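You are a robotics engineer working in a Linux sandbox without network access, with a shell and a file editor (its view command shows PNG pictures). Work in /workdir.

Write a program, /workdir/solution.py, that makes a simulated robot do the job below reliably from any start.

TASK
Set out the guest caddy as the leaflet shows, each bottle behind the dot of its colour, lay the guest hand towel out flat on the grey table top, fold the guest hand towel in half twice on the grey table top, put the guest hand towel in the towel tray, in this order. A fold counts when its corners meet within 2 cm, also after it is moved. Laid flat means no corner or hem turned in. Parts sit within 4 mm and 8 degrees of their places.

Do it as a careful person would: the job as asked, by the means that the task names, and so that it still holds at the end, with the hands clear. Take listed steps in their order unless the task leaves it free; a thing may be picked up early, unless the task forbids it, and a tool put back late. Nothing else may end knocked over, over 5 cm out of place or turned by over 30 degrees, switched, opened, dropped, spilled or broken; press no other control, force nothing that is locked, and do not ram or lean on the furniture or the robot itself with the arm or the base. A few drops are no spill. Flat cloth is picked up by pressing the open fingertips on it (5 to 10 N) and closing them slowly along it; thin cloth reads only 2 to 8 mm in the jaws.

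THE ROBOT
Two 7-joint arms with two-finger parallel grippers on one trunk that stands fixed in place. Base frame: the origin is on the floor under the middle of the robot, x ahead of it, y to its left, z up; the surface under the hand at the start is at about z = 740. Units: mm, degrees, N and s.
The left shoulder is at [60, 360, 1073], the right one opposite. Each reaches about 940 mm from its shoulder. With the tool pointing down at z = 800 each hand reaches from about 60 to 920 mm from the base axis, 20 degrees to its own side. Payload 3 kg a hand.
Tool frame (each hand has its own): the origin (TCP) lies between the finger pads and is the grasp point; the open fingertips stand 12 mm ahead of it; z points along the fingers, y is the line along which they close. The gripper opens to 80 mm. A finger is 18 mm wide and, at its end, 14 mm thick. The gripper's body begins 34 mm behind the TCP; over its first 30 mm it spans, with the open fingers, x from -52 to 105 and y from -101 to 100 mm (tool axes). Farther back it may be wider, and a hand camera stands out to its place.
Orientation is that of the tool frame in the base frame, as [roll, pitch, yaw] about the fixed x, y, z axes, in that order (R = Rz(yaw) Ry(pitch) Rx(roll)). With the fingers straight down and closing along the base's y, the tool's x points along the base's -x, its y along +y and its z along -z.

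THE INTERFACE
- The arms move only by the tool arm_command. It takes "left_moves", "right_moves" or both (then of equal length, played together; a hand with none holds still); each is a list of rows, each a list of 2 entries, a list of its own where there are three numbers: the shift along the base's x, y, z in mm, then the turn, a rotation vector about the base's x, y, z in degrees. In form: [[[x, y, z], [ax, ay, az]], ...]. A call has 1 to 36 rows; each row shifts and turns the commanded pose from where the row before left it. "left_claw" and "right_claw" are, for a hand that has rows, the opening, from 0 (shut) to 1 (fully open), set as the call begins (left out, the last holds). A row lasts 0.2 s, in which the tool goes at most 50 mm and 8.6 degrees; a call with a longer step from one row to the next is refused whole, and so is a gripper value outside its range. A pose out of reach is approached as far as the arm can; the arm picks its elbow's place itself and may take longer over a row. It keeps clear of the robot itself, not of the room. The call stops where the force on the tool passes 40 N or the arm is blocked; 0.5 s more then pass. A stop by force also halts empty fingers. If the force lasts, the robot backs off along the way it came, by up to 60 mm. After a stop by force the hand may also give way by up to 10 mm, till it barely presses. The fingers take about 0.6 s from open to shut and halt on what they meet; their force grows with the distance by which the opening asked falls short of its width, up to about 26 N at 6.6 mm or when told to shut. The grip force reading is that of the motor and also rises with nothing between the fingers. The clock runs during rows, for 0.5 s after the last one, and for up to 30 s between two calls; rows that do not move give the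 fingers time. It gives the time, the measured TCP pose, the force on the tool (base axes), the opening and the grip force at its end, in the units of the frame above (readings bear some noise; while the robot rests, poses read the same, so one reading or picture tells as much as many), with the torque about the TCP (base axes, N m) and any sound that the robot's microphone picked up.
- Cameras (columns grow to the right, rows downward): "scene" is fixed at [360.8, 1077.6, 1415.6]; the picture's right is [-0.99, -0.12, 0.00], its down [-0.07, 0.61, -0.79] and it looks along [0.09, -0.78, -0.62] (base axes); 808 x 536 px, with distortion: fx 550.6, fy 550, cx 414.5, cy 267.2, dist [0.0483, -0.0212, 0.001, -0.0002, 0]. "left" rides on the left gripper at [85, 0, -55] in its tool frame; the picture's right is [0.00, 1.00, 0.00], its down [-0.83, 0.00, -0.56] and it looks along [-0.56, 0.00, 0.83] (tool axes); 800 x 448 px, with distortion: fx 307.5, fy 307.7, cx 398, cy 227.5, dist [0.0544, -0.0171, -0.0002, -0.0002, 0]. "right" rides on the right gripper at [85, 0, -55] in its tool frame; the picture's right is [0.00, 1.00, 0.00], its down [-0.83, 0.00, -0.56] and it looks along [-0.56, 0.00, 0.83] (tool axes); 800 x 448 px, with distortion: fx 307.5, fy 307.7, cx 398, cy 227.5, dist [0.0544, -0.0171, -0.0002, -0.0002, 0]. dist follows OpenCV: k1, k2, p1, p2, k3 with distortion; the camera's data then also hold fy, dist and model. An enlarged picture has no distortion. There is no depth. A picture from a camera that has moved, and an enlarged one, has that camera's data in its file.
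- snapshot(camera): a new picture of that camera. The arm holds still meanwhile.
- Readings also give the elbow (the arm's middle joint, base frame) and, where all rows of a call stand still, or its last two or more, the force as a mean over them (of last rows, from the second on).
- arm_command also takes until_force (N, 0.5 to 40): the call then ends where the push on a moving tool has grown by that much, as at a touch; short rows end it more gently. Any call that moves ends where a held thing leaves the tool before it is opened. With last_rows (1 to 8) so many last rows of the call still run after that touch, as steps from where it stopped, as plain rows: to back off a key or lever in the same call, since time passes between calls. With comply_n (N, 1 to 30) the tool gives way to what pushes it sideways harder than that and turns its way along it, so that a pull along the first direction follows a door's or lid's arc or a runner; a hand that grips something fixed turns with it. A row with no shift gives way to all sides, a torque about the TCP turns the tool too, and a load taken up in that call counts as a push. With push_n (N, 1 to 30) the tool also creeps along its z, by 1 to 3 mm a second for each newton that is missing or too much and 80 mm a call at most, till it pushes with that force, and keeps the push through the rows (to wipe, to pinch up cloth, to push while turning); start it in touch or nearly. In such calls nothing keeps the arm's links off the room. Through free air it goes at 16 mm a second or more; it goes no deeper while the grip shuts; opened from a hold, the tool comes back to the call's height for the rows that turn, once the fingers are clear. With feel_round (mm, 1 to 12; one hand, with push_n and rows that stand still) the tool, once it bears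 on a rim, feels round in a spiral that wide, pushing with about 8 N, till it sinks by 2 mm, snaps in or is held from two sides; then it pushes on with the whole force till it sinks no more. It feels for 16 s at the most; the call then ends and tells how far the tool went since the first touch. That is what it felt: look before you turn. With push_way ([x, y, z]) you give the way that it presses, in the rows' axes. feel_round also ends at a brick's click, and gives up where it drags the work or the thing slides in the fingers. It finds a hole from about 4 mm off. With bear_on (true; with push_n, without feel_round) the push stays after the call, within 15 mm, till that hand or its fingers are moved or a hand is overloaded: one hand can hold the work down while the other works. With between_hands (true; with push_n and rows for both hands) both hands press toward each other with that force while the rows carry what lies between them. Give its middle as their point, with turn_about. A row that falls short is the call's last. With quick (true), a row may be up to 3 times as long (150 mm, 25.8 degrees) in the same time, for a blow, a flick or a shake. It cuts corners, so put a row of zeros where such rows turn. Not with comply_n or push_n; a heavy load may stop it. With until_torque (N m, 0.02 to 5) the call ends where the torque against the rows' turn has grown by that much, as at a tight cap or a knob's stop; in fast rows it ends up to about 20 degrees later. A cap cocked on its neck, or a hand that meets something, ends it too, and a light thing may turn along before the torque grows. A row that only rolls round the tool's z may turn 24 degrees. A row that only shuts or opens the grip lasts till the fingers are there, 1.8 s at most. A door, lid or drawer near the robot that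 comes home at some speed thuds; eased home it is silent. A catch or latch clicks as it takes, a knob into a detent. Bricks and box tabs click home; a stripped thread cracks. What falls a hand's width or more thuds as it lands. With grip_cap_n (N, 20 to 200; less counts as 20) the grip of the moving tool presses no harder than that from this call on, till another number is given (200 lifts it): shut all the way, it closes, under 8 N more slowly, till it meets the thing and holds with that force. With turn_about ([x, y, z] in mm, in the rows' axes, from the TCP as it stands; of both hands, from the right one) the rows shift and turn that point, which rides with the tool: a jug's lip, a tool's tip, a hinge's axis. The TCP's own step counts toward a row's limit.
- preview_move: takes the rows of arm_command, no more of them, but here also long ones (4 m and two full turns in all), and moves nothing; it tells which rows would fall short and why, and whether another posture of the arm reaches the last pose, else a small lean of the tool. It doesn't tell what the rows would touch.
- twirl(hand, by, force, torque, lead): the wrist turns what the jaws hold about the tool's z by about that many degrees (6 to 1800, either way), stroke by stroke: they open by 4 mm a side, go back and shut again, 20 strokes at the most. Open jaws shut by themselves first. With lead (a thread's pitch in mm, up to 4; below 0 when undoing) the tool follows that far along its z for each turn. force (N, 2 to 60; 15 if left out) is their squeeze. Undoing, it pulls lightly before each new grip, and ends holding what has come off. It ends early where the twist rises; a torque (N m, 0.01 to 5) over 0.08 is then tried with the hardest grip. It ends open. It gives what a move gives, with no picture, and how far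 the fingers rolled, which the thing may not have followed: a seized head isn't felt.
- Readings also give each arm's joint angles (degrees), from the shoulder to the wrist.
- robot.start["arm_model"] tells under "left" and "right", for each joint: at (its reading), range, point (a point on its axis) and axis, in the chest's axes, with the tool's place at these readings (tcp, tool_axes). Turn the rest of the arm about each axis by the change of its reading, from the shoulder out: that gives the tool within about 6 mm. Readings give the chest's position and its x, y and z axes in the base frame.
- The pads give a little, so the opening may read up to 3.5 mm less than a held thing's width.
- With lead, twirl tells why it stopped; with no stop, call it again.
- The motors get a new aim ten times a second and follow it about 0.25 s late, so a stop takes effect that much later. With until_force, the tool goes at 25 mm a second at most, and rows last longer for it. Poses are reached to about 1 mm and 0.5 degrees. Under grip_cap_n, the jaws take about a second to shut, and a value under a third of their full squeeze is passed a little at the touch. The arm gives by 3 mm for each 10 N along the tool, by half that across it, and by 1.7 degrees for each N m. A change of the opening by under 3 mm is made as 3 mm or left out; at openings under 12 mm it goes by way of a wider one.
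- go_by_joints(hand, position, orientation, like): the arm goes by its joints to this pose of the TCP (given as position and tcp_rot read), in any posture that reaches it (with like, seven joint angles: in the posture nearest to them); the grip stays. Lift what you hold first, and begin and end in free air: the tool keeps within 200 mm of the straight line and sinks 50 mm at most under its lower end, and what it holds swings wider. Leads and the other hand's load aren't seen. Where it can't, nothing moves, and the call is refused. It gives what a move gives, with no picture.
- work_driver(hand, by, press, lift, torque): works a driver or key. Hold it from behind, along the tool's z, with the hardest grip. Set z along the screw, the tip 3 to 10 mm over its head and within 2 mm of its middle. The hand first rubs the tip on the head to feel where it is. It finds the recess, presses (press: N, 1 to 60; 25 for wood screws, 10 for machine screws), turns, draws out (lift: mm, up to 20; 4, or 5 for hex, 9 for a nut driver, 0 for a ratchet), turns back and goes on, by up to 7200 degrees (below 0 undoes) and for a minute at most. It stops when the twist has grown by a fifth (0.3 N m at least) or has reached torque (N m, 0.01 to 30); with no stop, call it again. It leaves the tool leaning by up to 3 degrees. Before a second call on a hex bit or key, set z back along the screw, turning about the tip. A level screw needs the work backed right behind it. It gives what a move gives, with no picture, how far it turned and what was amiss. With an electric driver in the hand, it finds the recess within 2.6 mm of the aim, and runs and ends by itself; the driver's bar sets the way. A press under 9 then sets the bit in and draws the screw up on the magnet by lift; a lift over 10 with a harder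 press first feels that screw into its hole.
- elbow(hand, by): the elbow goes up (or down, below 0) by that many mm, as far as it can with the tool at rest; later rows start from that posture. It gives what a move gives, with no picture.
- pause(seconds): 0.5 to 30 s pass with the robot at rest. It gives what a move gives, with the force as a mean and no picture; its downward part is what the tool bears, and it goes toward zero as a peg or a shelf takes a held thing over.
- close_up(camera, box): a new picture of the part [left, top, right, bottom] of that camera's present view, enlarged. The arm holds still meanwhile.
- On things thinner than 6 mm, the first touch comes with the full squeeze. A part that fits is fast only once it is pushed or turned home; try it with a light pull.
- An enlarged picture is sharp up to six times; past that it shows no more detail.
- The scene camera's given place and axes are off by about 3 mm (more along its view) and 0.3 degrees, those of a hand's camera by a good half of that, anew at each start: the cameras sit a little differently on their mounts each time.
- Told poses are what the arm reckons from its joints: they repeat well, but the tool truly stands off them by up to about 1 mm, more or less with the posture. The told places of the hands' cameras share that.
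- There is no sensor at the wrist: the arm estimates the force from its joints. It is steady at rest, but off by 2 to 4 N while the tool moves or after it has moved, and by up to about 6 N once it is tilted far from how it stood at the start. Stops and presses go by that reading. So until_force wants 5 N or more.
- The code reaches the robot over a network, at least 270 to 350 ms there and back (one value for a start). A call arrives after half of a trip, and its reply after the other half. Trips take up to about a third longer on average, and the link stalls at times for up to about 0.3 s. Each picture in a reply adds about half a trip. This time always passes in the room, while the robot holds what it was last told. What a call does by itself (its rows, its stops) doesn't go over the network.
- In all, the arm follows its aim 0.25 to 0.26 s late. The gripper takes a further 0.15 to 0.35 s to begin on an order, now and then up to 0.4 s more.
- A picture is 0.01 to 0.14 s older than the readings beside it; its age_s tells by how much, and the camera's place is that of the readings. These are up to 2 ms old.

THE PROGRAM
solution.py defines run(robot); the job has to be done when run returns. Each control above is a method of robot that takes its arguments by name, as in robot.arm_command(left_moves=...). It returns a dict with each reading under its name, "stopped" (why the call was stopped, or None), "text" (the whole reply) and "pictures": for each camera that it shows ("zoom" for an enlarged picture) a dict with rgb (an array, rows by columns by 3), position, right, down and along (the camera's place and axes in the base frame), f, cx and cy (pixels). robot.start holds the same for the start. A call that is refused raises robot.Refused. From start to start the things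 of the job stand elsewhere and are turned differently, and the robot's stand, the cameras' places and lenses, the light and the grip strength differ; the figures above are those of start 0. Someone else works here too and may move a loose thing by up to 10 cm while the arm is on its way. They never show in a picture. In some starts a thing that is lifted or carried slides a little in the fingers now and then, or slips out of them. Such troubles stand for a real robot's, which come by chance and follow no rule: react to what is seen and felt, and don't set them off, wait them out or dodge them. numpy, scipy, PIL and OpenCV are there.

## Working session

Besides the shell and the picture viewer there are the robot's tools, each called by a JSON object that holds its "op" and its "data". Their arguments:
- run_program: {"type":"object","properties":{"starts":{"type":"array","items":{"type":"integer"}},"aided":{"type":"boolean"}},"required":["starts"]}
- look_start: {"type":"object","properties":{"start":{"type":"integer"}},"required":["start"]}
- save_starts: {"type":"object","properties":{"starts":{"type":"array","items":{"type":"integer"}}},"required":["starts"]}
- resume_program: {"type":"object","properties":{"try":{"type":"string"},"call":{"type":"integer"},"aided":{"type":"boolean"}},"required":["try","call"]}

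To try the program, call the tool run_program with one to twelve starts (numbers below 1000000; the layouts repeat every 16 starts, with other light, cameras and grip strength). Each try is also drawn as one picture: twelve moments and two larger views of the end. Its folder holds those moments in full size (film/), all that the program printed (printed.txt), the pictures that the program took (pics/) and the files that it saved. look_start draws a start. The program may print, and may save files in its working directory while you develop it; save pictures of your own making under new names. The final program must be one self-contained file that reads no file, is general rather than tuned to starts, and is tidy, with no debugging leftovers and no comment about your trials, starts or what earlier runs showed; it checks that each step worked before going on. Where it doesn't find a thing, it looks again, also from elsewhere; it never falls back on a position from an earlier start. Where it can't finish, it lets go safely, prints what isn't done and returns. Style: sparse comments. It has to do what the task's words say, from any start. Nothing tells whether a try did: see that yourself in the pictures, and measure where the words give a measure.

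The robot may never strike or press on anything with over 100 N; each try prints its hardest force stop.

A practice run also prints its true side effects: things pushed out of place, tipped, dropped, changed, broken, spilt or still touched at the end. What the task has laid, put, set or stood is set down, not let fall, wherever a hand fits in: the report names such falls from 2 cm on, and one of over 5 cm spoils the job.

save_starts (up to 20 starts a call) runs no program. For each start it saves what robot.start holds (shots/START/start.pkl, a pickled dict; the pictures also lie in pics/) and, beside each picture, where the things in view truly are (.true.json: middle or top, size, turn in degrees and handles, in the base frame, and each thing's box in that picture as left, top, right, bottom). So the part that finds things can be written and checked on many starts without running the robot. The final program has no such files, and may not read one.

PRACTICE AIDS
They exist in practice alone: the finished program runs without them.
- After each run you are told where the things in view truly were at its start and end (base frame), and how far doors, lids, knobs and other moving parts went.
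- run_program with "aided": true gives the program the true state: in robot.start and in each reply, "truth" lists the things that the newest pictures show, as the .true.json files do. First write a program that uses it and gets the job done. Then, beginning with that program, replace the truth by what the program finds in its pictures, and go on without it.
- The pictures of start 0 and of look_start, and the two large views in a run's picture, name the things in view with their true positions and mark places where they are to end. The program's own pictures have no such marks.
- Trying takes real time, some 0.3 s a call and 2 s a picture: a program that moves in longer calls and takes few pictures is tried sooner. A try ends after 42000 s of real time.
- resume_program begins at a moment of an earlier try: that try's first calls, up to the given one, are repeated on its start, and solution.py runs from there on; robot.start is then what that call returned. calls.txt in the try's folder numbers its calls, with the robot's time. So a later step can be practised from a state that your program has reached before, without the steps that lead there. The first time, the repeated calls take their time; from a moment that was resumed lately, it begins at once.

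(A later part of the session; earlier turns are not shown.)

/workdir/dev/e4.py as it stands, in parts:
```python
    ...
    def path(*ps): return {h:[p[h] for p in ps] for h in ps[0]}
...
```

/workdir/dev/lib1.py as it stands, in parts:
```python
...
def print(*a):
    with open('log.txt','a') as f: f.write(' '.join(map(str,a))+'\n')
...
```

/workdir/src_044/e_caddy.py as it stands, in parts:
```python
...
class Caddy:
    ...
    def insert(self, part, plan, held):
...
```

```bash
cd /workdir; grep -h "left the tool" runs/04*/log.txt | head -3 | cut -c1-250; for f in runs/04[2-4]_start*/log.txt; do sd=$(grep -m1 choose_site $f | sed -E 's/.*\] (-?1) edge.*/\1/'); grep "L2/1" $f | sed -E "s/^/$(echo $f | cut -c6-17) s$sd /" | cut -c1-190; done
```

```text
  STOP 135 271.4 stopped in row 3 (left hand): the held thing left the tool; the commanded pose is now the measured one
  STOP 100 217.9 stopped in row 3 (left hand): the held thing left the tool; the commanded pose is now the measured one
  STOP 104 241.6 stopped in row 3 (left hand): the held thing left the tool; the commanded pose is now the measured one
042_start208 s1 74 170.6 pinch -> False  L2/1 d48 gap[0.0, 3.8] [([10.0, 10.5], 3), ([10.0, 10.4], 6)] pitch[6, 0] at[[589, 140], [565, 384]] 
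042_start208 s1 86 202.0 pinch -> True  L2/1 d48 gap[3.8, 3.8] [([9.9, 11.9], 3), ([9.9, 12.1], 6)] pitch[0, 6] at[[577, 143], [541, 389]] 
042_start208 s1 267 706.3 pinch -> False  L2/1 d48 gap[15.4, 0.0] [([8.9, 8.9], 2), ([9.6, 9.4], 1)] pitch[6, -6] at[[571, 402], [615, 174]] 
042_start208 s1 283 743.6 pinch -> True  L2/1 d48 gap[3.8, 3.5] [([11.8, 12.3], 1), ([8.8, 9.2], 10)] pitch[24, 0] at[[608, 165], [573, 390]] 
042_start209 s1 59 128.5 pinch -> True  L2/1 d48 gap[5.9, 6.3] [([8.7, 8.4], 4), ([8.0, 7.8], 1)] pitch[6, 0] at[[586, 206], [587, -34]] 
042_start209 s1 72 152.2 pinch -> True  L2/1 d48 gap[6.3, 6.3] [([9.5, 9.1], 3), ([8.0, 7.6], 0)] pitch[6, 0] at[[579, 210], [587, -31]] 
042_start209 s1 90 193.3 pinch -> True  L2/1 d48 gap[5.3, 6.3] [([8.4, 8.8], 1), ([10.5, 11.0], 6)] pitch[0, 6] at[[592, -48], [584, 196]] 
042_start209 s1 104 230.9 pinch -> True  L2/1 d48 gap[5.3, 6.3] [([7.8, 10.6], 1), ([9.8, 12.2], 8)] pitch[0, 6] at[[587, -41], [563, 208]] 
042_start210 s1 60 129.1 pinch -> True  L2/1 d48 gap[6.1, 12.6] [([8.8, 8.2], 0), ([8.5, 7.7], 4)] pitch[0, 0] at[[534, 221], [534, -19]] 
042_start211 s1 311 755.1 pinch -> True  L2/1 d48 gap[4.9, 4.9] [([9.2, 8.8], 1), ([8.7, 8.5], 3)] pitch[0, 0] at[[578, 316], [591, 82]] 
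042_start211 s1 324 779.3 pinch -> True  L2/1 d48 gap[5.3, 4.9] [([8.3, 7.9], 0), ([8.8, 8.4], 3)] pitch[0, 0] at[[570, 317], [590, 83]] 
042_start214 s1 65 137.1 pinch -> True  L2/1 d48 gap[6.3, 6.1] [([8.3, 8.1], 5), ([8.4, 7.8], 2)] pitch[0, 0] at[[582, 148], [589, -89]] 
042_start214 s1 78 159.4 pinch -> True  L2/1 d48 gap[6.3, 6.3] [([8.2, 8.0], 4), ([8.1, 7.5], 2)] pitch[0, 0] at[[578, 147], [594, -85]] 
042_start214 s1 299 674.2 pinch -> True  L2/1 d48 gap[6.1, 5.0] [([8.0, 7.4], 5), ([8.6, 8.2], 0)] pitch[0, 0] at[[596, 142], [582, -90]] 
042_start214 s1 312 696.7 pinch -> True  L2/1 d48 gap[10.9, 6.7] [([8.3, 8.1], 6), ([8.4, 7.8], 1)] pitch[0, 0] at[[571, 140], [588, -88]] 
042_start214 s1 330 734.1 pinch -> True  L2/1 d48 gap[5.0, 12.2] [([8.4, 9.2], 3), ([8.2, 8.8], 2)] pitch[0, 0] at[[587, -106], [587, 149]] 
042_start215 s1 62 143.8 pinch -> True  L2/1 d48 gap[5.6, 12.0] [([8.2, 7.8], 2), ([8.0, 7.6], 2)] pitch[0, 0] at[[515, 250], [531, 25]] 
042_start215 s1 75 164.7 pinch -> True  L2/1 d48 gap[12.6, 12.6] [([8.1, 7.9], 2), ([8.2, 7.4], 2)] pitch[0, 0] at[[513, 252], [527, 24]] 
042_start215 s1 302 705.5 pinch -> True  L2/1 d48 gap[12.6, 5.2] [([8.2, 7.8], 3), ([8.8, 8.4], 1)] pitch[0, 0] at[[520, 250], [538, 26]] 
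042_start215 s1 315 727.9 pinch -> True  L2/1 d48 gap[9.6, 5.4] [([8.3, 8.1], 3), ([7.8, 7.2], 2)] pitch[0, 0] at[[512, 252], [533, 30]] 
042_start217 s1 59 122.1 pinch -> True  L2/1 d48 gap[5.7, 14.1] [([8.6, 8.2], 4), ([8.9, 8.5], 2)] pitch[0, 6] at[[521, 162], [520, -73]] 
042_start217 s1 72 143.0 pinch -> True  L2/1 d48 gap[6.3, 11.4] [([8.3, 8.1], 3), ([9.1, 8.9], 2)] pitch[0, 6] at[[517, 160], [520, -70]] 
042_start217 s1 246 510.9 pinch -> True  L2/1 d48 gap[4.9, 3.6] [([8.4, 9.0], 3), ([8.8, 9.5], 4)] pitch[0, 6] at[[532, -81], [548, 169]] 
042_start217 s1 293 606.9 pinch -> True  L2/1 d48 gap[6.5, 5.5] [([8.7, 9.5], 2), ([8.0, 8.6], 3)] pitch[0, 0] at[[526, -81], [544, 175]] 
042_start217 s1 327 693.4 pinch -> True  L2/1 d48 gap[7.4, 12.5] [([8.5, 8.7], 3), ([9.1, 9.4], 2)] pitch[0, 6] at[[349, 157], [345, -89]] 
042_start217 s1 341 731.4 pinch -> True  L2/1 d48 gap[13.3, 5.5] [([8.8, 11.0], 3), ([8.8, 10.9], 3)] pitch[0, 6] at[[361, 158], [356, -87]] 
042_start218 s1 59 132.9 pinch -> True  L2/1 d48 gap[6.2, 5.9] [([9.3, 8.9], 2), ([8.0, 7.6], 2)] pitch[0, 0] at[[583, 186], [579, -50]] 
042_start218 s1 259 600.8 pinch -> True  L2/1 d48 gap[5.8, 5.9] [([8.9, 8.5], 3), ([8.2, 8.0], 4)] pitch[0, 0] at[[591, 195], [603, -39]] 
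042_start218 s1 272 622.9 pinch -> True  L2/1 d48 gap[4.9, 6.3] [([8.3, 7.7], 5), ([8.2, 7.8], 4)] pitch[0, 0] at[[590, 189], [595, -40]] 
042_start219 s-1 59 124.5 pinch -> True  L2/1 d48 gap[4.6, 8.9] [([8.5, 8.1], 2), ([8.1, 7.7], 3)] pitch[0, 0] at[[601, 49], [563, -180]] 
042_start219 s-1 72 147.5 pinch -> True  L2/1 d48 gap[5.0, 5.9] [([8.2, 7.8], 2), ([8.0, 7.8], 2)] pitch[0, 0] at[[590, 45], [562, -183]] 
042_start219 s-1 90 188.0 pinch -> True  L2/1 d48 gap[5.0, 4.6] [([8.1, 8.5], 2), ([8.6, 9.1], 2)] pitch[0, 6] at[[570, -177], [562, 79]] 
042_start219 s-1 130 269.7 pinch -> True  L2/1 d48 gap[10.9, 6.3] [([8.3, 7.7], 2), ([8.4, 7.8], 2)] pitch[0, 0] at[[586, 61], [575, -172]] 
042_start219 s-1 143 291.2 pinch -> True  L2/1 d48 gap[5.6, 5.9] [([8.0, 7.6], 3), ([8.0, 7.6], 4)] pitch[0, 0] at[[569, 47], [564, -175]] 
042_start219 s-1 162 331.9 pinch -> True  L2/1 d48 gap[6.3, 5.0] [([7.8, 8.8], 3), ([8.2, 8.4], 2)] pitch[0, 0] at[[570, -175], [569, 85]] 
042_start219 s-1 176 365.3 pinch -> True  L2/1 d48 gap[6.6, 5.0] [([8.2, 10.4], 2), ([8.5, 10.5], 3)] pitch[0, 0] at[[563, -178], [564, 84]] 
042_start219 s-1 268 593.8 pinch -> True  L2/1 d48 gap[3.3, 12.9] [([10.0, 9.4], 9), ([8.4, 8.2], 3)] pitch[0, 0] at[[562, 44], [568, -193]] 
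042_start219 s-1 286 634.1 pinch -> True  L2/1 d48 gap[4.6, 5.0] [([8.2, 8.4], 2), ([8.2, 8.8], 2)] pitch[0, 0] at[[568, -193], [554, 69]] 
042_start219 s-1 344 767.7 pinch -> True  L2/1 d48 gap[5.9, 5.6] [([8.7, 8.5], 2), ([8.6, 8.2], 2)] pitch[0, 0] at[[582, 72], [580, -161]] 
042_start219 s-1 357 791.5 pinch -> True  L2/1 d48 gap[12.5, 5.6] [([8.6, 8.0], 3), ([8.0, 7.8], 4)] pitch[0, 0] at[[575, 73], [581, -163]] 
042_start220 s1 269 638.2 pinch -> True  L2/1 d48 gap[5.5, 12.9] [([8.5, 7.9], 2), ([8.6, 8.4], 0)] pitch[0, 6] at[[590, 319], [587, 89]] 
042_start220 s1 287 678.3 pinch -> True  L2/1 d48 gap[5.1, 4.7] [([8.5, 9.3], 2), ([8.3, 8.9], 3)] pitch[0, 0] at[[590, 66], [592, 326]] 
042_start220 s1 327 762.0 pinch -> True  L2/1 d48 gap[5.5, 5.5] [([8.4, 8.0], 2), ([8.3, 7.9], 2)] pitch[0, 0] at[[593, 318], [565, 90]] 
042_start222 s1 68 148.5 pinch -> True  L2/1 d48 gap[13.8, 5.1] [([8.6, 8.0], 4), ([8.7, 8.4], 3)] pitch[0, 6] at[[605, 370], [617, 131]] 
042_start222 s1 86 188.8 pinch -> True  L2/1 d48 gap[5.1, 5.1] [([9.3, 9.8], 3), ([8.3, 8.9], 3)] pitch[6, 0] at[[605, 120], [609, 373]] 
042_start222 s1 196 462.4 pinch -> True  L2/1 d48 gap[13.4, 4.5] [([10.9, 10.6], 3), ([10.6, 10.8], 4)] pitch[-18, 18] at[[591, 370], [617, 136]] 
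042_start222 s1 215 506.7 pinch -> True  L2/1 d48 gap[5.1, 13.0] [([8.4, 9.2], 4), ([8.1, 8.9], 4)] pitch[0, 0] at[[596, 118], [586, 377]] 
042_start222 s1 229 547.4 pinch -> True  L2/1 d48 gap[5.1, 8.8] [([7.8, 10.4], 5), ([8.1, 10.5], 3)] pitch[0, 0] at[[593, 119], [577, 379]] 
042_start224 s1 65 156.3 pinch -> True  L2/1 d48 gap[6.5, 6.5] [([9.1, 8.7], 3), ([8.8, 8.5], 1)] pitch[6, -6] at[[577, 382], [584, 145]] 
042_start224 s1 78 178.6 pinch -> True  L2/1 d48 gap[6.1, 6.8] [([9.6, 9.3], 1), ([9.4, 9.2], 2)] pitch[6, -6] at[[567, 375], [580, 148]] 
042_start224 s1 97 222.6 pinch -> True  L2/1 d48 gap[6.1, 4.3] [([7.8, 8.6], 3), ([9.4, 9.8], 10)] pitch[0, 6] at[[581, 127], [571, 377]] 
042_start224 s1 138 314.6 pinch -> True  L2/1 d48 gap[6.1, 6.1] [([9.2, 8.3], 4), ([9.0, 8.9], 3)] pitch[6, -6] at[[566, 386], [581, 154]] 
043_start225 s1 82 198.0 pinch -> True  L2/1 d48 gap[4.4, 5.3] [([8.2, 8.6], 4), ([9.2, 9.8], 3)] pitch[0, 6] at[[582, -56], [598, 191]] 
043_start225 s1 186 414.2 pinch -> True  L2/1 d48 gap[5.3, 5.9] [([9.3, 9.7], 4), ([8.8, 9.5], 1)] pitch[0, 6] at[[578, -72], [593, 176]] 
043_start225 s1 233 521.2 pinch -> True  L2/1 d48 gap[3.5, 5.7] [([8.1, 8.7], 5), ([8.9, 9.4], 2)] pitch[0, 6] at[[593, -44], [607, 192]] 
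043_start226 s1 182 384.0 pinch -> True  L2/1 d48 gap[3.6, 4.9] [([7.8, 8.8], 4), ([8.6, 9.3], 2)] pitch[0, 6] at[[539, -83], [575, 160]] 
043_start226 s1 227 493.7 pinch -> True  L2/1 d48 gap[3.9, 5.4] [([8.2, 8.6], 3), ([8.4, 9.0], 3)] pitch[0, 6] at[[560, -57], [575, 191]] 
043_start227 s1 67 155.3 pinch -> True  L2/1 d48 gap[13.4, 4.6] [([8.1, 8.7], 2), ([9.1, 9.6], 2)] pitch[0, 6] at[[598, 81], [596, 325]] 
043_start227 s1 81 191.5 pinch -> True  L2/1 d48 gap[8.8, 4.8] [([8.8, 11.0], 1), ([9.6, 11.8], 2)] pitch[6, 6] at[[590, 75], [589, 309]] 
043_start227 s1 96 229.8 pinch -> True  L2/1 d48 gap[7.4, 4.4] [([9.2, 13.6], 2), ([9.3, 13.2], 4)] pitch[6, 6] at[[580, 82], [583, 308]] 
043_start227 s1 112 269.6 pinch -> True  L2/1 d48 gap[4.2, 4.4] [([9.2, 14.9], 3), ([9.2, 15.2], 2)] pitch[6, 6] at[[570, 88], [570, 301]] 
043_start230 s1 68 153.8 pinch -> True  L2/1 d48 gap[6.8, 4.8] [([9.5, 10.1], 2), ([8.7, 9.7], 3)] pitch[6, 0] at[[594, -64], [593, 175]] 
043_start230 s1 115 260.9 pinch -> True  L2/1 d48 gap[8.6, 4.8] [([9.5, 9.7], 2), ([8.1, 9.0], 4)] pitch[6, 6] at[[582, -60], [588, 173]] 
043_start230 s1 130 301.3 pinch -> True  L2/1 d48 gap[5.3, 5.3] [([8.4, 10.6], 3), ([9.0, 11.7], 4)] pitch[0, 6] at[[573, -72], [578, 167]] 
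043_start230 s1 177 404.4 pinch -> True  L2/1 d48 gap[6.2, 4.2] [([8.4, 8.8], 1), ([8.8, 9.3], 2)] pitch[0, 6] at[[600, -80], [588, 168]] 
043_start231 s1 153 333.2 pinch -> True  L2/1 d48 gap[11.9, 6.1] [([8.4, 8.8], 3), ([9.4, 10.1], 0)] pitch[0, 6] at[[530, -18], [537, 227]] 
043_start231 s1 167 369.2 pinch -> True  L2/1 d48 gap[5.4, 6.3] [([9.1, 11.4], 3), ([9.4, 12.1], 0)] pitch[6, 6] at[[513, -8], [537, 217]] 
043_start231 s1 216 477.6 pinch -> True  L2/1 d48 gap[5.9, 5.8] [([8.3, 8.7], 4), ([8.9, 9.3], 1)] pitch[0, 6] at[[533, 23], [521, 261]] 
043_start234 s1 142 309.5 pinch -> True  L2/1 d48 gap[7.0, 7.0] [([8.4, 9.0], 2), ([9.5, 9.9], 2)] pitch[0, 6] at[[596, -101], [608, 145]] 
043_start234 s1 197 419.6 pinch -> True  L2/1 d48 gap[3.5, 4.8] [([8.4, 8.6], 3), ([8.3, 8.8], 3)] pitch[0, 6] at[[590, -75], [598, 180]] 
043_start235 s-1 66 141.9 pinch -> True  L2/1 d48 gap[3.2, 8.5] [([8.3, 8.7], 5), ([9.5, 10.1], 2)] pitch[0, 6] at[[569, -179], [582, 68]] 
043_start235 s-1 80 174.6 pinch -> True  L2/1 d48 gap[5.3, 8.5] [([8.0, 10.4], 6), ([9.4, 11.8], 3)] pitch[0, 6] at[[560, -164], [571, 74]] 
043_start235 s-1 95 210.6 pinch -> True  L2/1 d48 gap[4.6, 4.6] [([8.9, 13.3], 4), ([9.2, 13.3], 2)] pitch[6, 6] at[[555, -158], [563, 68]] 
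043_start235 s-1 216 471.8 pinch -> True  L2/1 d48 gap[7.1, 4.8] [([10.4, 11.0], 3), ([9.5, 10.0], 2)] pitch[-18, 12] at[[599, -133], [588, 113]] 
043_start236 s1 68 164.7 pinch -> True  L2/1 d48 gap[5.4, 5.7] [([7.9, 8.3], 4), ([8.5, 9.2], 3)] pitch[0, 6] at[[592, 61], [598, 308]] 
043_start238 s1 76 174.7 pinch -> True  L2/1 d48 gap[4.2, 6.0] [([9.8, 10.3], 0), ([8.5, 9.1], 3)] pitch[6, 0] at[[639, 123], [633, 367]] 
043_start238 s1 121 281.5 pinch -> True  L2/1 d48 gap[4.2, 5.0] [([10.7, 11.2], 1), ([8.6, 9.2], 3)] pitch[12, 0] at[[631, 122], [625, 367]] 
043_start238 s1 175 396.6 pinch -> True  L2/1 d48 gap[5.4, 5.0] [([9.1, 10.0], 2), ([8.3, 8.9], 4)] pitch[6, 0] at[[620, 106], [630, 358]] 
043_start240 s1 131 283.6 pinch -> True  L2/1 d48 gap[3.9, 5.1] [([8.0, 8.8], 4), ([9.1, 9.6], 4)] pitch[0, 6] at[[598, 99], [615, 347]] 
043_start241 s1 125 259.0 pinch -> True  L2/1 d48 gap[3.8, 4.9] [([8.4, 9.0], 2), ([9.3, 9.8], 1)] pitch[0, 6] at[[599, -57], [600, 188]] 
043_start241 s1 273 574.8 pinch -> True  L2/1 d48 gap[5.4, 5.1] [([13.2, 12.3], 5), ([10.5, 9.5], 2)] pitch[-24, 18] at[[592, -93], [609, 146]] 
044_start258 s1 399 1256.6 pinch -> True  L2/1 d48 gap[4.7, 5.0] [([11.5, 11.7], 8), ([9.2, 9.6], 0)] pitch[0, 6] at[[544, -89], [554, 150]] 
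044_start258 s1 483 1470.2 pinch -> True  L2/1 d48 gap[5.3, 4.8] [([7.8, 8.2], 1), ([9.5, 9.9], -1)] pitch[0, 6] at[[549, -120], [563, 127]] 
044_start259 s1 331 617.0 pinch -> True  L2/1 d48 gap[10.7, 4.6] [([8.0, 8.8], 4), ([9.1, 9.5], 2)] pitch[0, 6] at[[599, 85], [595, 332]] 
044_start259 s1 345 655.5 pinch -> True  L2/1 d48 gap[9.2, 4.6] [([8.0, 10.4], 4), ([9.2, 11.7], 1)] pitch[0, 6] at[[588, 76], [585, 325]] 
044_start259 s1 359 694.0 pinch -> True  L2/1 d48 gap[8.8, 4.3] [([8.0, 11.8], 4), ([9.1, 13.4], 2)] pitch[0, 6] at[[580, 80], [579, 319]] 
044_start259 s1 374 737.6 pinch -> True  L2/1 d48 gap[4.3, 4.3] [([9.3, 15.1], 2), ([8.7, 14.3], 2)] pitch[6, 6] at[[571, 82], [574, 314]] 
044_start259 s1 423 856.2 pinch -> True  L2/1 d48 gap[10.9, 4.6] [([8.2, 8.8], 3), ([9.3, 9.8], 0)] pitch[0, 6] at[[593, 79], [598, 325]] 
044_start259 s1 437 895.5 pinch -> True  L2/1 d48 gap[5.2, 4.6] [([8.2, 10.6], 2), ([8.8, 11.1], 2)] pitch[0, 6] at[[575, 69], [592, 318]] 
044_start259 s1 483 1007.9 pinch -> True  L2/1 d48 gap[12.6, 4.5] [([9.2, 9.9], 1), ([7.9, 8.5], 1)] pitch[6, 0] at[[605, 111], [600, 348]] 
044_start259 s1 498 1045.0 pinch -> True  L2/1 d48 gap[5.0, 4.6] [([7.8, 10.0], 5), ([8.9, 11.2], 2)] pitch[0, 6] at[[594, 92], [589, 343]] 
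044_start259 s1 575 1227.8 pinch -> True  L2/1 d48 gap[8.8, 4.8] [([8.0, 8.6], 3), ([9.0, 9.3], 0)] pitch[0, 6] at[[562, 75], [563, 327]] 
044_start259 s1 589 1269.1 pinch -> True  L2/1 d48 gap[5.1, 5.0] [([8.3, 10.5], 3), ([9.0, 11.2], 1)] pitch[0, 6] at[[552, 70], [555, 318]] 
044_start259 s1 637 1383.9 pinch -> True  L2/1 d48 gap[10.9, 4.3] [([8.6, 8.8], 1), ([8.8, 9.5], 0)] pitch[0, 6] at[[568, 116], [565, 356]] 
044_start259 s1 651 1422.2 pinch -> True  L2/1 d48 gap[8.1, 5.5] [([7.6, 10.0], 2), ([8.2, 10.2], 2)] pitch[0, 0] at[[552, 89], [543, 351]] 
044_start259 s1 665 1459.0 pinch -> True  L2/1 d48 gap[7.6, 4.8] [([8.2, 12.1], 2), ([9.2, 13.6], 1)] pitch[0, 6] at[[536, 92], [523, 346]] 
044_start262 s1 394 878.4 pinch -> True  L2/1 d48 gap[7.1, 3.1] [([8.2, 8.8], 3), ([9.0, 9.7], 0)] pitch[0, 6] at[[582, -87], [596, 165]] 
044_start262 s1 445 989.2 pinch -> True  L2/1 d48 gap[3.1, 3.1] [([11.2, 11.4], 9), ([9.2, 9.6], 0)] pitch[0, 6] at[[584, -66], [597, 188]] 
044_start262 s1 490 1091.5 pinch -> True  L2/1 d48 gap[10.2, 4.7] [([8.5, 9.3], 2), ([9.2, 9.9], 1)] pitch[0, 6] at[[571, -77], [584, 172]] 
044_start262 s1 504 1128.1 pinch -> True  L2/1 d48 gap[7.1, 5.3] [([8.2, 10.6], 3), ([8.7, 10.8], 3)] pitch[0, 6] at[[560, -84], [570, 158]] 
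044_start267 s-1 265 504.2 pinch -> True  L2/1 d48 gap[3.3, 9.7] [([8.3, 8.7], 3), ([8.9, 9.2], 2)] pitch[0, 6] at[[539, -194], [534, 58]] 
044_start267 s-1 279 541.5 pinch -> True  L2/1 d48 gap[3.1, 9.5] [([8.2, 10.8], 3), ([9.1, 11.5], 3)] pitch[0, 6] at[[524, -180], [524, 63]] 
044_start267 s-1 293 582.4 pinch -> True  L2/1 d48 gap[3.1, 4.6] [([8.4, 12.4], 3), ([8.3, 12.8], 3)] pitch[6, 0] at[[504, -179], [517, 56]] 
044_start267 s-1 340 689.9 pinch -> True  L2/1 d48 gap[3.5, 5.1] [([8.3, 9.3], 2), ([8.9, 9.6], 3)] pitch[0, 6] at[[544, -191], [537, 61]] 
044_start267 s-1 422 905.2 pinch -> True  L2/1 d48 gap[4.2, 4.8] [([8.4, 9.0], 3), ([9.5, 10.2], 3)] pitch[0, 6] at[[546, -199], [548, 51]] 
044_start270 s1 342 685.0 pinch -> True  L2/1 d48 gap[9.6, 6.7] [([7.7, 8.5], 4), ([9.1, 9.8], -1)] pitch[0, 6] at[[548, 102], [544, 351]] 
044_start270 s1 356 721.4 pinch -> True  L2/1 d48 gap[8.9, 6.7] [([8.1, 10.5], 1), ([9.0, 11.2], -1)] pitch[0, 6] at[[530, 89], [535, 340]] 
044_start270 s1 372 761.7 pinch -> False  L2/1 d48 gap[0.0, 5.9] [([7.9, 11.7], 2), ([8.9, 13.0], 0)] pitch[0, 6] at[[513, 92], [522, 335]] 
044_start270 s1 385 796.7 pinch -> True  L2/1 d48 gap[5.2, 6.3] [([7.6, 10.2], 4), ([10.0, 12.6], -1)] pitch[0, 12] at[[496, 95], [515, 328]] 
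044_start270 s1 432 903.6 pinch -> True  L2/1 d48 gap[10.7, 4.8] [([8.3, 8.5], 1), ([8.5, 9.2], -2)] pitch[0, 6] at[[548, 101], [538, 352]] 
044_start270 s1 446 945.4 pinch -> True  L2/1 d48 gap[9.2, 6.7] [([8.4, 10.8], 2), ([8.6, 10.8], 0)] pitch[0, 6] at[[541, 101], [529, 343]] 
044_start270 s1 460 983.7 pinch -> True  L2/1 d48 gap[4.4, 5.9] [([7.9, 12.3], 4), ([8.9, 12.9], 1)] pitch[0, 6] at[[534, 103], [520, 339]] 
044_start270 s1 527 1148.8 pinch -> True  L2/1 d48 gap[8.9, 6.3] [([7.9, 8.1], 2), ([8.9, 9.4], -2)] pitch[0, 6] at[[536, 99], [534, 346]] 
044_start270 s1 541 1187.2 pinch -> True  L2/1 d48 gap[8.1, 6.3] [([8.4, 10.4], 2), ([9.2, 11.5], -3)] pitch[0, 6] at[[529, 94], [522, 340]] 
044_start270 s1 555 1224.5 pinch -> True  L2/1 d48 gap[5.2, 6.7] [([7.9, 12.2], 3), ([9.0, 13.0], -2)] pitch[0, 6] at[[518, 98], [510, 336]] 
044_start270 s1 602 1331.3 pinch -> True  L2/1 d48 gap[8.5, 6.3] [([8.1, 8.7], 2), ([9.1, 10.0], -2)] pitch[0, 6] at[[538, 93], [538, 344]] 
044_start270 s1 616 1367.4 pinch -> True  L2/1 d48 gap[7.4, 6.3] [([8.3, 10.7], 3), ([8.8, 11.3], -2)] pitch[0, 6] at[[532, 95], [527, 337]] 
044_start270 s1 630 1404.5 pinch -> True  L2/1 d48 gap[8.5, 5.9] [([8.8, 13.0], 2), ([9.3, 13.3], 0)] pitch[6, 6] at[[524, 98], [513, 331]] 
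044_start270 s1 646 1444.0 pinch -> True  L2/1 d48 gap[7.4, 4.4] [([8.6, 14.5], 2), ([8.5, 14.3], -1)] pitch[6, 6] at[[518, 103], [500, 324]] 
044_start271 s1 337 643.8 pinch -> True  L2/1 d48 gap[6.1, 5.3] [([8.2, 8.6], 5), ([8.5, 9.0], 1)] pitch[0, 6] at[[522, -65], [531, 186]] 
044_start271 s1 383 746.8 pinch -> True  L2/1 d48 gap[9.9, 4.6] [([7.8, 8.4], 5), ([8.8, 9.1], 1)] pitch[0, 6] at[[527, -69], [535, 178]] 
044_start271 s1 397 780.4 pinch -> True  L2/1 d48 gap[5.3, 4.9] [([8.0, 10.4], 5), ([8.5, 10.6], 2)] pitch[0, 6] at[[513, -78], [514, 171]] 
```

```bash
cd /workdir; cat dev/dbg.py dev/c3.py | head -120; sed -n '/^[0-9]* *9[0-9][0-9]\.[0-9] ERR1/,/1194.9 ERR1/p' runs/044_start259/log.txt | cut -c1-230
```

```text
import time
np.set_printoptions(suppress=True,precision=1,linewidth=200)
def log(*a):
    with open('log.txt','a') as f: f.write(' '.join(map(str,a))+'\n')
class Spy:
    def __init__(s,r): s._r=r; s.start=r.start; s.Refused=r.Refused; s.truth={}; s.n=0; s.t=0; s.note(r.start)
    def note(s,r):
        for t in r.get('truth') or []:
            if 'centre' in t or t['name']=='grey table top': s.truth[t['name']]=t
        s.seen=[t['name'] for t in r.get('truth') or []]
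    def __getattr__(s,n):
        f=getattr(s._r,n)
        def g(**k):
            try: r=f(**k)
            except s.Refused as e:
                log('  REFUSED',n,e); raise
            s.n+=1; s.t=r.get('t',s.t)
            if 'pictures' in r and r['pictures']:
                s.note(r)
                if r.get('truth'):
                    import json; json.dump(r['truth'],open(f'truth_{s.n:03d}.json','w'))
            if n=='preview_move':
                if 'every row is' not in r['text']: log('  PREVIEW',s.n,r['text'][:260])
            elif r.get('stopped'): log('  STOP',s.n,s.t,r['stopped'][:160])
            for a in r:
                if 'out of reach' in a: log('  SHORT',s.n,s.t,a,r[a])
            return r
        return g

def guarded(f):
    def run(robot):
        global SPY
        SPY=Spy(robot)
        try: f(SPY)
        except Exception:
            import traceback; log('CRASH',traceback.format_exc()[-900:])
    return run
NAMES={'green bottle':'guest shampoo bottle','yellow bottle':'guest conditioner bottle','pink bottle':'guest lotion bottle','beaker':'guest beaker','toothbrush':'guest toothbrush','soap dish':'guest soap dish','soap':'guest soap'}
SPY=None
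def short(a):
    if isinstance(a,Part): return a.name
    if isinstance(a,Plan): return f'Plan({a.cost:.0f} {a.hand} {a.pick.round()} {a.place.round()})'
    if isinstance(a,np.ndarray) and a.shape==(4,4): return f'F{a[:3,3]}{Rotation.from_matrix(a[:3,:3]).as_euler("xyz",degrees=True)}'
    if isinstance(a,(View,Shape)): return '.'
    if isinstance(a,(list,tuple)): return '['+' '.join(map(short,a[:4]))+']'
    if isinstance(a,(float,np.floating)): return f'{a:.2f}'
    return str(a)
def tr(n):
    t=SPY.truth.get(NAMES.get(n,n)); return t and f"T{t['centre'][:2]} z{t['foot_top_z'][0]} tilt{t['tilt']} yaw{t['yaw']}"+('' if NAMES.get(n,n) in SPY.seen else '?')
LAST=[]
_fit=fit
def fit(*a,**k):
    r=_fit(*a,**k); LAST.append(round(r[1],2)); return r
def trace(cls,name,extra=lambda s,*a:'',args=True):
    f=getattr(cls,name)
    def g(s,*a,**k):
        n=len(LAST); t0=time.process_time(); r=f(s,*a,**k); dt=time.process_time()-t0
        log(SPY.n,SPY.t,name,*(short(x) for x in a if args or isinstance(x,Part)),'->',short(r),LAST[n:][:5] or '',extra(s,*a),f'cpu{dt:.0f}' if dt>2 else ''); return r
    setattr(cls,name,g)
def err(s,p,*a):
    t=SPY.truth.get(NAMES[p.name]); return 'None '+str(tr(p.name)) if p.frame is None or not t else f'err{p.middle()-t["centre"]}'
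def trace_caddy():
    trace(Caddy,'detect',err); trace(Caddy,'recover',err); trace(Caddy,'carrying_height',args=False); trace(Caddy,'see_brush_in_hole',lambda s,*a:tr('toothbrush')); trace(Caddy,'plan'); trace(Caddy,'pick',lambda s,p,pl:f'gap {s.arms.gap(pl.hand)} {tr(p.name)}',False)
    trace(Caddy,'gauge',lambda s,p,h,held,v:f'from {short(held)} gap {s.arms.gap(h)} {tr(p.name)}',False); trace(Caddy,'gauge_brush',args=False); trace(Caddy,'lower',args=False)
    trace(Caddy,'is_home',lambda s,p,v:f'{tr(p.name)} seat{s.seat(p)[:2,3]} caddy{s.bench.caddy[:2,3]} {tr("guest caddy")}'); trace(Caddy,'set_down',args=False); trace(Caddy,'set_out')
    trace(Bench,'get_bearings',lambda s:f'{short(s.caddy)} {short(s.leaflet)} {short(s.tray)} {s.edge}')
    f=Caddy.refit
    def refit(s,p,v,**k):
        r=f(s,p,v,**k)
        if not r or v.eye[2]<1100: log(SPY.n,'  refit',p.name,r,LAST[-1],err(s,p))
        return r
    Caddy.refit=refit
    f2=Bench.spot_caddy
    def sc(s,*a):
        n=len(LAST); r=f2(s,*a); t=SPY.truth.get('guest caddy')
        if len(LAST)>n+1 or LAST[-1]<.6: log(SPY.n,'  spot_caddy',r,LAST[n:],t and s.caddy is not None and s.caddy[:2,3]-t['centre'][:2])
        return r
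    Bench.spot_caddy=sc
471 973.3 ERR1 0 [-13, 17, 6] [0, 26, 7]
474 985.2 look a0.51 [199, 312, 208, 307] [[620, 354, 743], [625, 60, 743], [625, 86, 750], [607, 371, 749]] 0.52 765.0
   hems --:3.9 --:6.0 --:6.2 1-:6.9
483 1007.9 pinch -> True  L2/1 d48 gap[12.6, 4.5] [([9.2, 9.9], 1), ([7.9, 8.5], 1)] pitch[6, 0] at[[605, 111], [600, 348]] 
489 1023.5 look a0.50 [189, 316, 201, 305] [[618, 356, 744], [620, 58, 743], [609, 85, 754], [597, 372, 750]] 0.51 769.0
   hems --:4.0 1-:5.2 --:6.2 --:6.2
498 1045.0 pinch -> True  L2/1 d48 gap[5.0, 4.6] [([7.8, 10.0], 5), ([8.9, 11.2], 2)] pitch[0, 6] at[[594, 92], [589, 343]] 
   lay sure
  STOP 500 1051.6 stopped in row 12 (right hand): the force on the tool changed by as much as was asked; the commanded pose now lies on the row's line, as far along as the tool g
500 1051.6 draw_taut 116.96 -> 131.64   
509 1078.9 look a0.99 [412, 298, 410, 293] [[822, 349, 746], [790, 52, 743], [382, 97, 747], [421, 380, 768]] 1.0 768.0
509 1078.9 is_flat -> True   
509 1078.9 ERR1 0 [-401, 31, 22] [-408, 45, 4]
511 1081.6 look a1.00 [412, 300, 414, 292] [[822, 349, 746], [790, 52, 743], [382, 97, 747], [421, 380, 768]] 1.0 768.0
511 1081.6 is_flat -> True   
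511 1081.6 ERR1 0 [-401, 31, 22] [-408, 45, 4]
513 1084.3 look a1.00 [412, 300, 414, 292] [[822, 349, 746], [790, 52, 743], [382, 97, 747], [421, 380, 768]] 1.0 768.0
513 1084.3 is_flat -> True   
513 1084.3 ERR1 0 [-401, 31, 22] [-408, 45, 4]
515 1086.1 look a1.00 [412, 299, 413, 293] [[822, 349, 746], [790, 52, 743], [382, 97, 747], [421, 380, 768]] 1.0 768.0
515 1086.1 is_flat -> True   
515 1086.1 ERR1 0 [-401, 31, 22] [-408, 45, 4]
517 1087.9 look a1.00 [412, 299, 414, 293] [[822, 349, 746], [790, 52, 743], [382, 97, 747], [421, 380, 768]] 1.0 768.0
  PREVIEW 518 right hand would fall short: row 7, 8, 9, 10, 11 (row 7: the arm would meet the other arm; short by 111.0 mm and 3.0 degrees; another posture of the arm reaches the last pose)
521 1099.2 choose_site -> None  [394.4 222.3] [594.4 182.3] 1 edge 286 cpu2
   hems 10:3.0 32:3.3 21:4.5 03:4.6
530 1119.7 pinch -> True  L1/1 d34 gap[3.0, 3.1] [([3.7, 1.3], 5), ([4.7, 2.5], 3)] pitch[0, 6] at[[421, 361], [395, 112]] 
   lay sure
  STOP 532 1125.8 stopped in row 9 (right hand): the force on the tool changed by as much as was asked; the commanded pose now lies on the row's line, as far along as the tool go
532 1125.8 draw_taut 116.73 -> 127.64   
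539 1152.9 look a1.00 [414, 299, 413, 299] [[814, 379, 746], [819, 80, 743], [404, 77, 744], [401, 370, 746]] 1.0 747.0
539 1152.9 is_flat -> True   
550 1176.8 pinch -> True  L1/1 d34 gap[3.8, 4.5] [([4.0, 1.6], 3), ([4.0, 1.7], 4)] pitch[0, 0] at[[415, 351], [418, 90]] 
556  sight 25 [[1, -1], [0, 0]] jaw [[[9, 1, -13]], [[12, 1, 13]]] [3.1, 4.5]
562  gauge l 2 ([-5, 15], [-1, 15]) truth low..top [[-2, 0, 3], [-5, 16, 7]]
563  gauge r 2 ([15, -19], [9, 0]) truth low..top [[-1, -3, 3], [17, -24, 8]]
563 1194.9 judge -> 21.69   
563 1194.9 ERR1 0 [-2, 16, 4] [19, 20, 5]
```

```bash
cd /workdir; grep -n "SET_ASIDE\|sense, short" src_043/g_towel.py; cat > /tmp/r45.py <<'E'
import sys; sys.path.insert(0,'dev')
from reg44 import *
for run in ('040','041','042','043','044'):
    R=[r for r in rows if r[0].startswith(run)]
    E=np.array([r[-1][0]+r[-1][1] for r in R]); print(run,len(R),'med',np.median(E,0),'sd',E.std(0).round(1))
R=[r for r in rows if r[0][:3] in ('043','044')]
E=np.array([r[-1][0]+r[-1][1] for r in R]); G=np.array([r[3] for r in R]); ang=np.array([r[7] for r in R]); run=np.array([r[0][:3]=='044' for r in R])*1.
J=np.array([(r[4][0] or [12,0,0])+(r[4][1] or [12,0,0]) for r in R]); P=np.array([r[5] for r in R])
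X=np.c_[np.ones(len(R)),run,G-4,ang,J[:,0]-13,J[:,3]-13,P/6]
for k,n in ((0,'xs'),(1,'ss'),(3,'xt'),(4,'st')):
    b=np.linalg.lstsq(X,E[:,k],rcond=None)[0]; print(n,b.round(1),(E[:,k]-X@b).std().round(1))
for r in sorted(R,key=lambda r:r[-1][1][2]): print(r[0],r[3],r[-1])
E
python /tmp/r45.py; grep -l "left the tool" runs/0[2-4]*/log.txt | tr '\n' ' '
```

```text
152:SET_ASIDE = 11.0
604:            return {hand: targets[hand] + (SET_ASIDE + sense * slack / 2) * along + (ahead[hand] - short) * onward
605:                    for hand, sense, short in ((lead, -1, 8), (OTHER[lead], 1, 14))}
040 11 med [-2.  7.  5.  6. 15. 15.] sd [5.8 3.1 3.9 9.2 5.2 5.3]
041 17 med [-6. 13. 11.  7. 21. 10.] sd [12.6  3.8  8.2 24.3  4.4  4.9]
042 26 med [-8. 11.  7.  5. 19.  6.] sd [12.7  4.8  4.8 16.4  5.5  5. ]
043 32 med [-4.5  9.5  7.   2.  15.5 11.5] sd [5.3 3.6 5.2 8.8 4.3 6.8]
044 26 med [-6.5 15.   7.  15.5 21.   7. ] sd [ 3.   2.9  3.6 14.5  4.7  6.1]
xs [-5.8  0.3  0.5  2.  -0.5 -0.3 -0.3  0.3  1.1] 3.6
ss [ 8.9  4.9 -0.8  0.6  0.1  0.4  0.2 -1.4 -1. ] 2.9
xt [ 2.9  7.2 -1.1  2.5 -0.  -0.   0.4  3.3  0.5] 11.4
st [15.4  3.5 -1.   0.9  0.5  0.4 -0.4 -1.1  0.7] 3.7
043_start230 [4.2, 4.6] [[-10, 11, 13], [31, 23, 0]]
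043_start238 [2.9, 3.5] [[-2, 7, 10], [17, 16, 0]]
043_start238 [3.0, 3.4] [[0, 7, 9], [20, 16, 0]]
044_start259 [3.3, 3.1] [[-7, 13, 7], [18, 21, 0]]
044_start259 [3.4, 4.2] [[-7, 25, 0], [34, 39, 0]]
044_start267 [4.6, 3.3] [[-4, 15, 13], [20, 24, 0]]
044_start270 [3.0, 3.3] [[-9, 18, 7], [20, 25, 0]]
043_start227 [3.0, 3.6] [[-11, 12, 6], [13, 16, 1]]
044_start270 [4.4, 3.3] [[-10, 14, 13], [10, 21, 1]]
043_start235 [4.6, 4.4] [[-13, 14, 12], [16, 18, 3]]
044_start258 [3.2, 3.4] [[-13, 15, 6], [6, 21, 3]]
044_start267 [4.6, 4.6] [[-6, 9, 12], [17, 15, 3]]
043_start230 [4.0, 4.4] [[-6, 5, 14], [16, 19, 4]]
043_start234 [3.0, 4.8] [[-6, 12, 4], [9, 12, 4]]
043_start238 [3.4, 3.4] [[-7, 7, 7], [6, 9, 4]]
044_start267 [3.3, 3.3] [[-9, 12, 4], [6, 14, 4]]
043_start234 [3.2, 4.5] [[-3, 11, 3], [7, 15, 5]]
043_start235 [3.0, 3.0] [[-14, 8, 1], [8, 16, 5]]
044_start258 [3.1, 4.3] [[-4, 10, 7], [-33, 18, 5]]
044_start259 [3.1, 4.5] [[-2, 16, 4], [19, 20, 5]]
043_start236 [3.5, 3.0] [[3, 5, 4], [1, 10, 6]]
043_start236 [3.8, 3.5] [[0, 10, 4], [-3, 11, 6]]
043_start238 [3.3, 3.4] [[-10, 14, 7], [0, 11, 6]]
044_start259 [3.1, 4.3] [[-6, 15, 6], [17, 26, 6]]
044_start262 [4.3, 2.8] [[-9, 13, 13], [-30, 21, 6]]
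044_start259 [3.4, 3.9] [[-13, 17, 6], [0, 26, 7]]
044_start260 [4.8, 4.8] [[-7, 16, 8], [14, 21, 7]]
044_start262 [4.0, 4.3] [[-10, 16, 13], [18, 20, 7]]
044_start262 [4.3, 4.7] [[-5, 15, 14], [24, 21, 7]]
044_start270 [4.8, 4.8] [[-7, 12, 10], [19, 25, 7]]
044_start270 [4.4, 4.8] [[-8, 15, 12], [22, 21, 7]]
043_start233 [3.7, 3.1] [[-17, 11, 9], [-2, 20, 9]]
044_start267 [4.6, 4.8] [[-6, 15, 7], [21, 19, 9]]
043_start231 [4.1, 4.0] [[-6, 12, 6], [4, 19, 11]]
043_start234 [3.2, 5.2] [[-4, 7, 3], [1, 13, 11]]
043_start225 [3.3, 4.0] [[-14, 5, 28], [2, 15, 12]]
043_start241 [3.8, 4.1] [[-6, 12, 3], [2, 19, 12]]
043_start235 [4.4, 3.7] [[-9, 2, 8], [-1, 10, 14]]
043_start225 [4.4, 4.8] [[4, 7, 8], [-5, 13, 15]]
043_start230 [2.9, 3.1] [[-10, 17, 11], [-7, 22, 15]]
043_start231 [3.1, 4.5] [[-3, 11, 7], [7, 15, 15]]
043_start241 [4.6, 3.8] [[0, 6, 7], [-4, 13, 15]]
044_start256 [4.3, 4.8] [[-6, 14, 5], [9, 18, 16]]
044_start271 [3.4, 4.9] [[-5, 14, 6], [17, 24, 16]]
043_start226 [4.6, 4.6] [[1, 9, 10], [-3, 14, 17]]
043_start226 [4.1, 4.9] [[-5, 9, 1], [4, 16, 17]]
043_start231 [4.0, 3.8] [[-2, 6, 13], [2, 16, 17]]
043_start240 [3.3, 4.6] [[-1, 10, 7], [2, 13, 17]]
044_start265 [4.0, 4.8] [[-2, 13, 5], [3, 21, 17]]
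044_start269 [4.1, 4.6] [[-1, 12, 6], [2, 16, 17]]
044_start271 [4.6, 4.6] [[-4, 15, 6], [10, 19, 17]]
044_start271 [4.6, 4.6] [[-7, 15, 9], [8, 20, 17]]
043_start225 [4.2, 4.6] [[-1, 7, 3], [-4, 11, 18]]
043_start225 [3.7, 4.6] [[-4, 10, 3], [-4, 16, 18]]
044_start264 [4.6, 4.4] [[-3, 14, 13], [3, 19, 18]]
043_start226 [3.1, 4.2] [[3, -1, 5], [-7, 6, 19]]
043_start240 [3.4, 4.8] [[-2, 10, 10], [-8, 18, 19]]
043_start230 [3.3, 4.2] [[-8, 10, 14], [-3, 27, 25]]
runs/020_start10/log.txt runs/022_start14/log.txt runs/022_start15/log.txt runs/022_start8/log.txt runs/022_start9/log.txt runs/023_start48/log.txt runs/023_start50/log.txt runs/023_start57/log.txt runs/027_start16/log.txt runs/027_start19/log.txt runs/027_start23/log.txt runs/027_start28/log.txt runs/027_start30/log.txt runs/028_start32/log.txt runs/028_start33/log.txt runs/028_start34/log.txt runs/028_start35/log.txt runs/028_start37/log.txt runs/028_start38/log.txt runs/028_start39/log.txt runs/028_start41/log.txt runs/028_start42/log.txt runs/028_start44/log.txt runs/028_start46/log.txt runs/029_start100/log.txt runs/029_start102/log.txt runs/029_start104/log.txt runs/029_start97/log.txt runs/030_start112/log.txt runs/030_start114/log.txt runs/030_start115/log.txt runs/030_start116/log.txt runs/030_start119/log.txt runs/031_start130/log.txt runs/031_start132/log.txt runs/031_start133/log.txt runs/031_start136/log.txt runs/031_start138/log.txt runs/031_start143/log.txt runs/034_start146/log.txt runs/034_start148/log.txt runs/034_start155/log.txt runs/037_start146/log.txt runs/037_start153/log.txt runs/037_start154/log.txt runs/037_start156/log.txt runs/037_start158/log.txt runs/040_start176/log.txt runs/040_start186/log.txt runs/040_start188/log.txt runs/041_start194/log.txt runs/041_start195/log.txt runs/041_start196/log.txt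 runs/041_start206/log.txt runs/042_start208/log.txt runs/042_start209/log.txt runs/042_start210/log.txt runs/042_start211/log.txt runs/042_start214/log.txt runs/042_start215/log.txt runs/042_start220/log.txt runs/042_start224/log.txt runs/043_start227/log.txt runs/043_start233/log.txt runs/043_start240/log.txt runs/044_start258/log.txt runs/044_start261/log.txt runs/044_start262/log.txt 
```

```bash
cd /workdir; cat > /tmp/r46.py <<'E'
import sys; sys.path.insert(0,'dev')
from reg44 import *
R=[r for r in rows if r[-1][0][0]>-25 and r[-1][1][0]>-25]
med={run:np.mean([r[-1][0]+r[-1][1] for r in R if r[0][:3]==run],0) for run in {r[0][:3] for r in R}}
P=[(np.array(a[-1][0]+a[-1][1])-med[a[0][:3]],np.array(b[-1][0]+b[-1][1])-med[b[0][:3]]) for a,b in zip(R,R[1:]) if a[0]==b[0]]
A,B=np.array(P).transpose(1,0,2); print(len(A))
for k,n in ((0,'xs'),(1,'ss'),(3,'xt'),(4,'st'),(5,'zt')):
    print(n,np.corrcoef(A[:,k],B[:,k])[0,1].round(2),np.polyfit(A[:,k],B[:,k],1).round(2),A[:,k].std().round(1),B[:,k].std().round(1))
E=np.array([r[-1][0]+r[-1][1] for r in R]); print(np.corrcoef(E.T).round(2))
import collections
D=collections.defaultdict(list)
for r in R: D[int(r[0][9:])%16].append((r[0][:3],r[-1][1]))
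for k in sorted(D): print(k,D[k])
E
python /tmp/r46.py
```

```text
50
xs -0.18 [-0.18 -0.54] 5.3 5.3
ss -0.04 [-0.04 -0.15] 4.0 4.0
xt 0.33 [ 0.35 -0.33] 9.9 10.6
st 0.12 [0.14 0.52] 4.3 5.1
zt 0.45 [0.4  0.03] 6.2 5.6
[[ 1.   -0.29 -0.23 -0.02 -0.36  0.24]
 [-0.29  1.   -0.04  0.24  0.6  -0.32]
 [-0.23 -0.04  1.    0.21  0.16 -0.14]
 [-0.02  0.24  0.21  1.    0.43 -0.48]
 [-0.36  0.6   0.16  0.43  1.   -0.2 ]
 [ 0.24 -0.32 -0.14 -0.48 -0.2   1.  ]]
0 [('040', [-2, 15, 15]), ('042', [5, 23, 5]), ('042', [11, 25, 8]), ('043', [-8, 18, 19]), ('043', [2, 13, 17]), ('044', [9, 18, 16])]
1 [('040', [10, 24, 20]), ('041', [8, 21, 17]), ('043', [-4, 11, 18]), ('043', [-4, 16, 18]), ('043', [2, 15, 12]), ('043', [-5, 13, 15]), ('043', [-4, 13, 15]), ('043', [2, 19, 12])]
2 [('040', [-7, 20, 20]), ('041', [16, 24, 10]), ('042', [-3, 17, 7]), ('043', [-3, 14, 17]), ('043', [-7, 6, 19]), ('043', [4, 16, 17]), ('044', [6, 21, 3])]
3 [('040', [6, 15, 8]), ('041', [4, 19, 12]), ('041', [-2, 15, 9]), ('042', [2, 7, 6]), ('042', [6, 20, 9]), ('043', [13, 16, 1]), ('044', [18, 21, 0]), ('044', [17, 26, 6]), ('044', [0, 26, 7]), ('044', [19, 20, 5]), ('044', [34, 39, 0])]
4 [('041', [24, 24, -2]), ('041', [12, 25, 10]), ('041', [-14, 14, 11]), ('044', [14, 21, 7])]
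5 [('041', [25, 22, 5]), ('041', [21, 27, 6])]
6 [('040', [21, 20, 8]), ('042', [6, 16, 5]), ('042', [5, 16, 5]), ('043', [-7, 22, 15]), ('043', [-3, 27, 25]), ('043', [31, 23, 0]), ('043', [16, 19, 4]), ('044', [18, 20, 7]), ('044', [24, 21, 7])]
7 [('040', [15, 18, 14]), ('042', [16, 22, 0]), ('042', [22, 10, 3]), ('043', [4, 19, 11]), ('043', [2, 16, 17]), ('043', [7, 15, 15])]
8 [('041', [-15, 13, 4]), ('044', [3, 19, 18])]
9 [('040', [-2, 7, 16]), ('042', [15, 22, 2]), ('042', [-13, 23, 18]), ('042', [3, 16, 6]), ('043', [-2, 20, 9]), ('044', [3, 21, 17])]
10 [('040', [-10, 8, 18]), ('041', [6, 19, 14]), ('042', [5, 18, 11]), ('042', [10, 25, 0]), ('043', [9, 12, 4]), ('043', [1, 13, 11]), ('043', [7, 15, 5])]
11 [('040', [2, 10, 16]), ('041', [26, 26, 7]), ('042', [-12, 16, 7]), ('042', [-20, 21, 6]), ('042', [-11, 21, 2]), ('042', [8, 17, 3]), ('043', [16, 18, 3]), ('043', [8, 16, 5]), ('043', [-1, 10, 14]), ('044', [21, 19, 9]), ('044', [17, 15, 3]), ('044', [20, 24, 0]), ('044', [6, 14, 4])]
12 [('040', [7, 15, 14]), ('042', [11, 17, 5]), ('042', [-17, 19, 10]), ('042', [-19, 19, 12]), ('043', [1, 10, 6]), ('043', [-3, 11, 6])]
13 [('041', [7, 13, 17]), ('044', [2, 16, 17])]
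14 [('040', [13, 10, 2]), ('041', [7, 17, 5]), ('042', [-3, 11, 10]), ('042', [-2, 25, 6]), ('043', [17, 16, 0]), ('043', [20, 16, 0]), ('043', [6, 9, 4]), ('043', [0, 11, 6]), ('044', [20, 25, 0]), ('044', [10, 21, 1]), ('044', [19, 25, 7]), ('044', [22, 21, 7])]
15 [('041', [7, 19, 11]), ('044', [10, 19, 17]), ('044', [17, 24, 16]), ('044', [8, 20, 17])]
```

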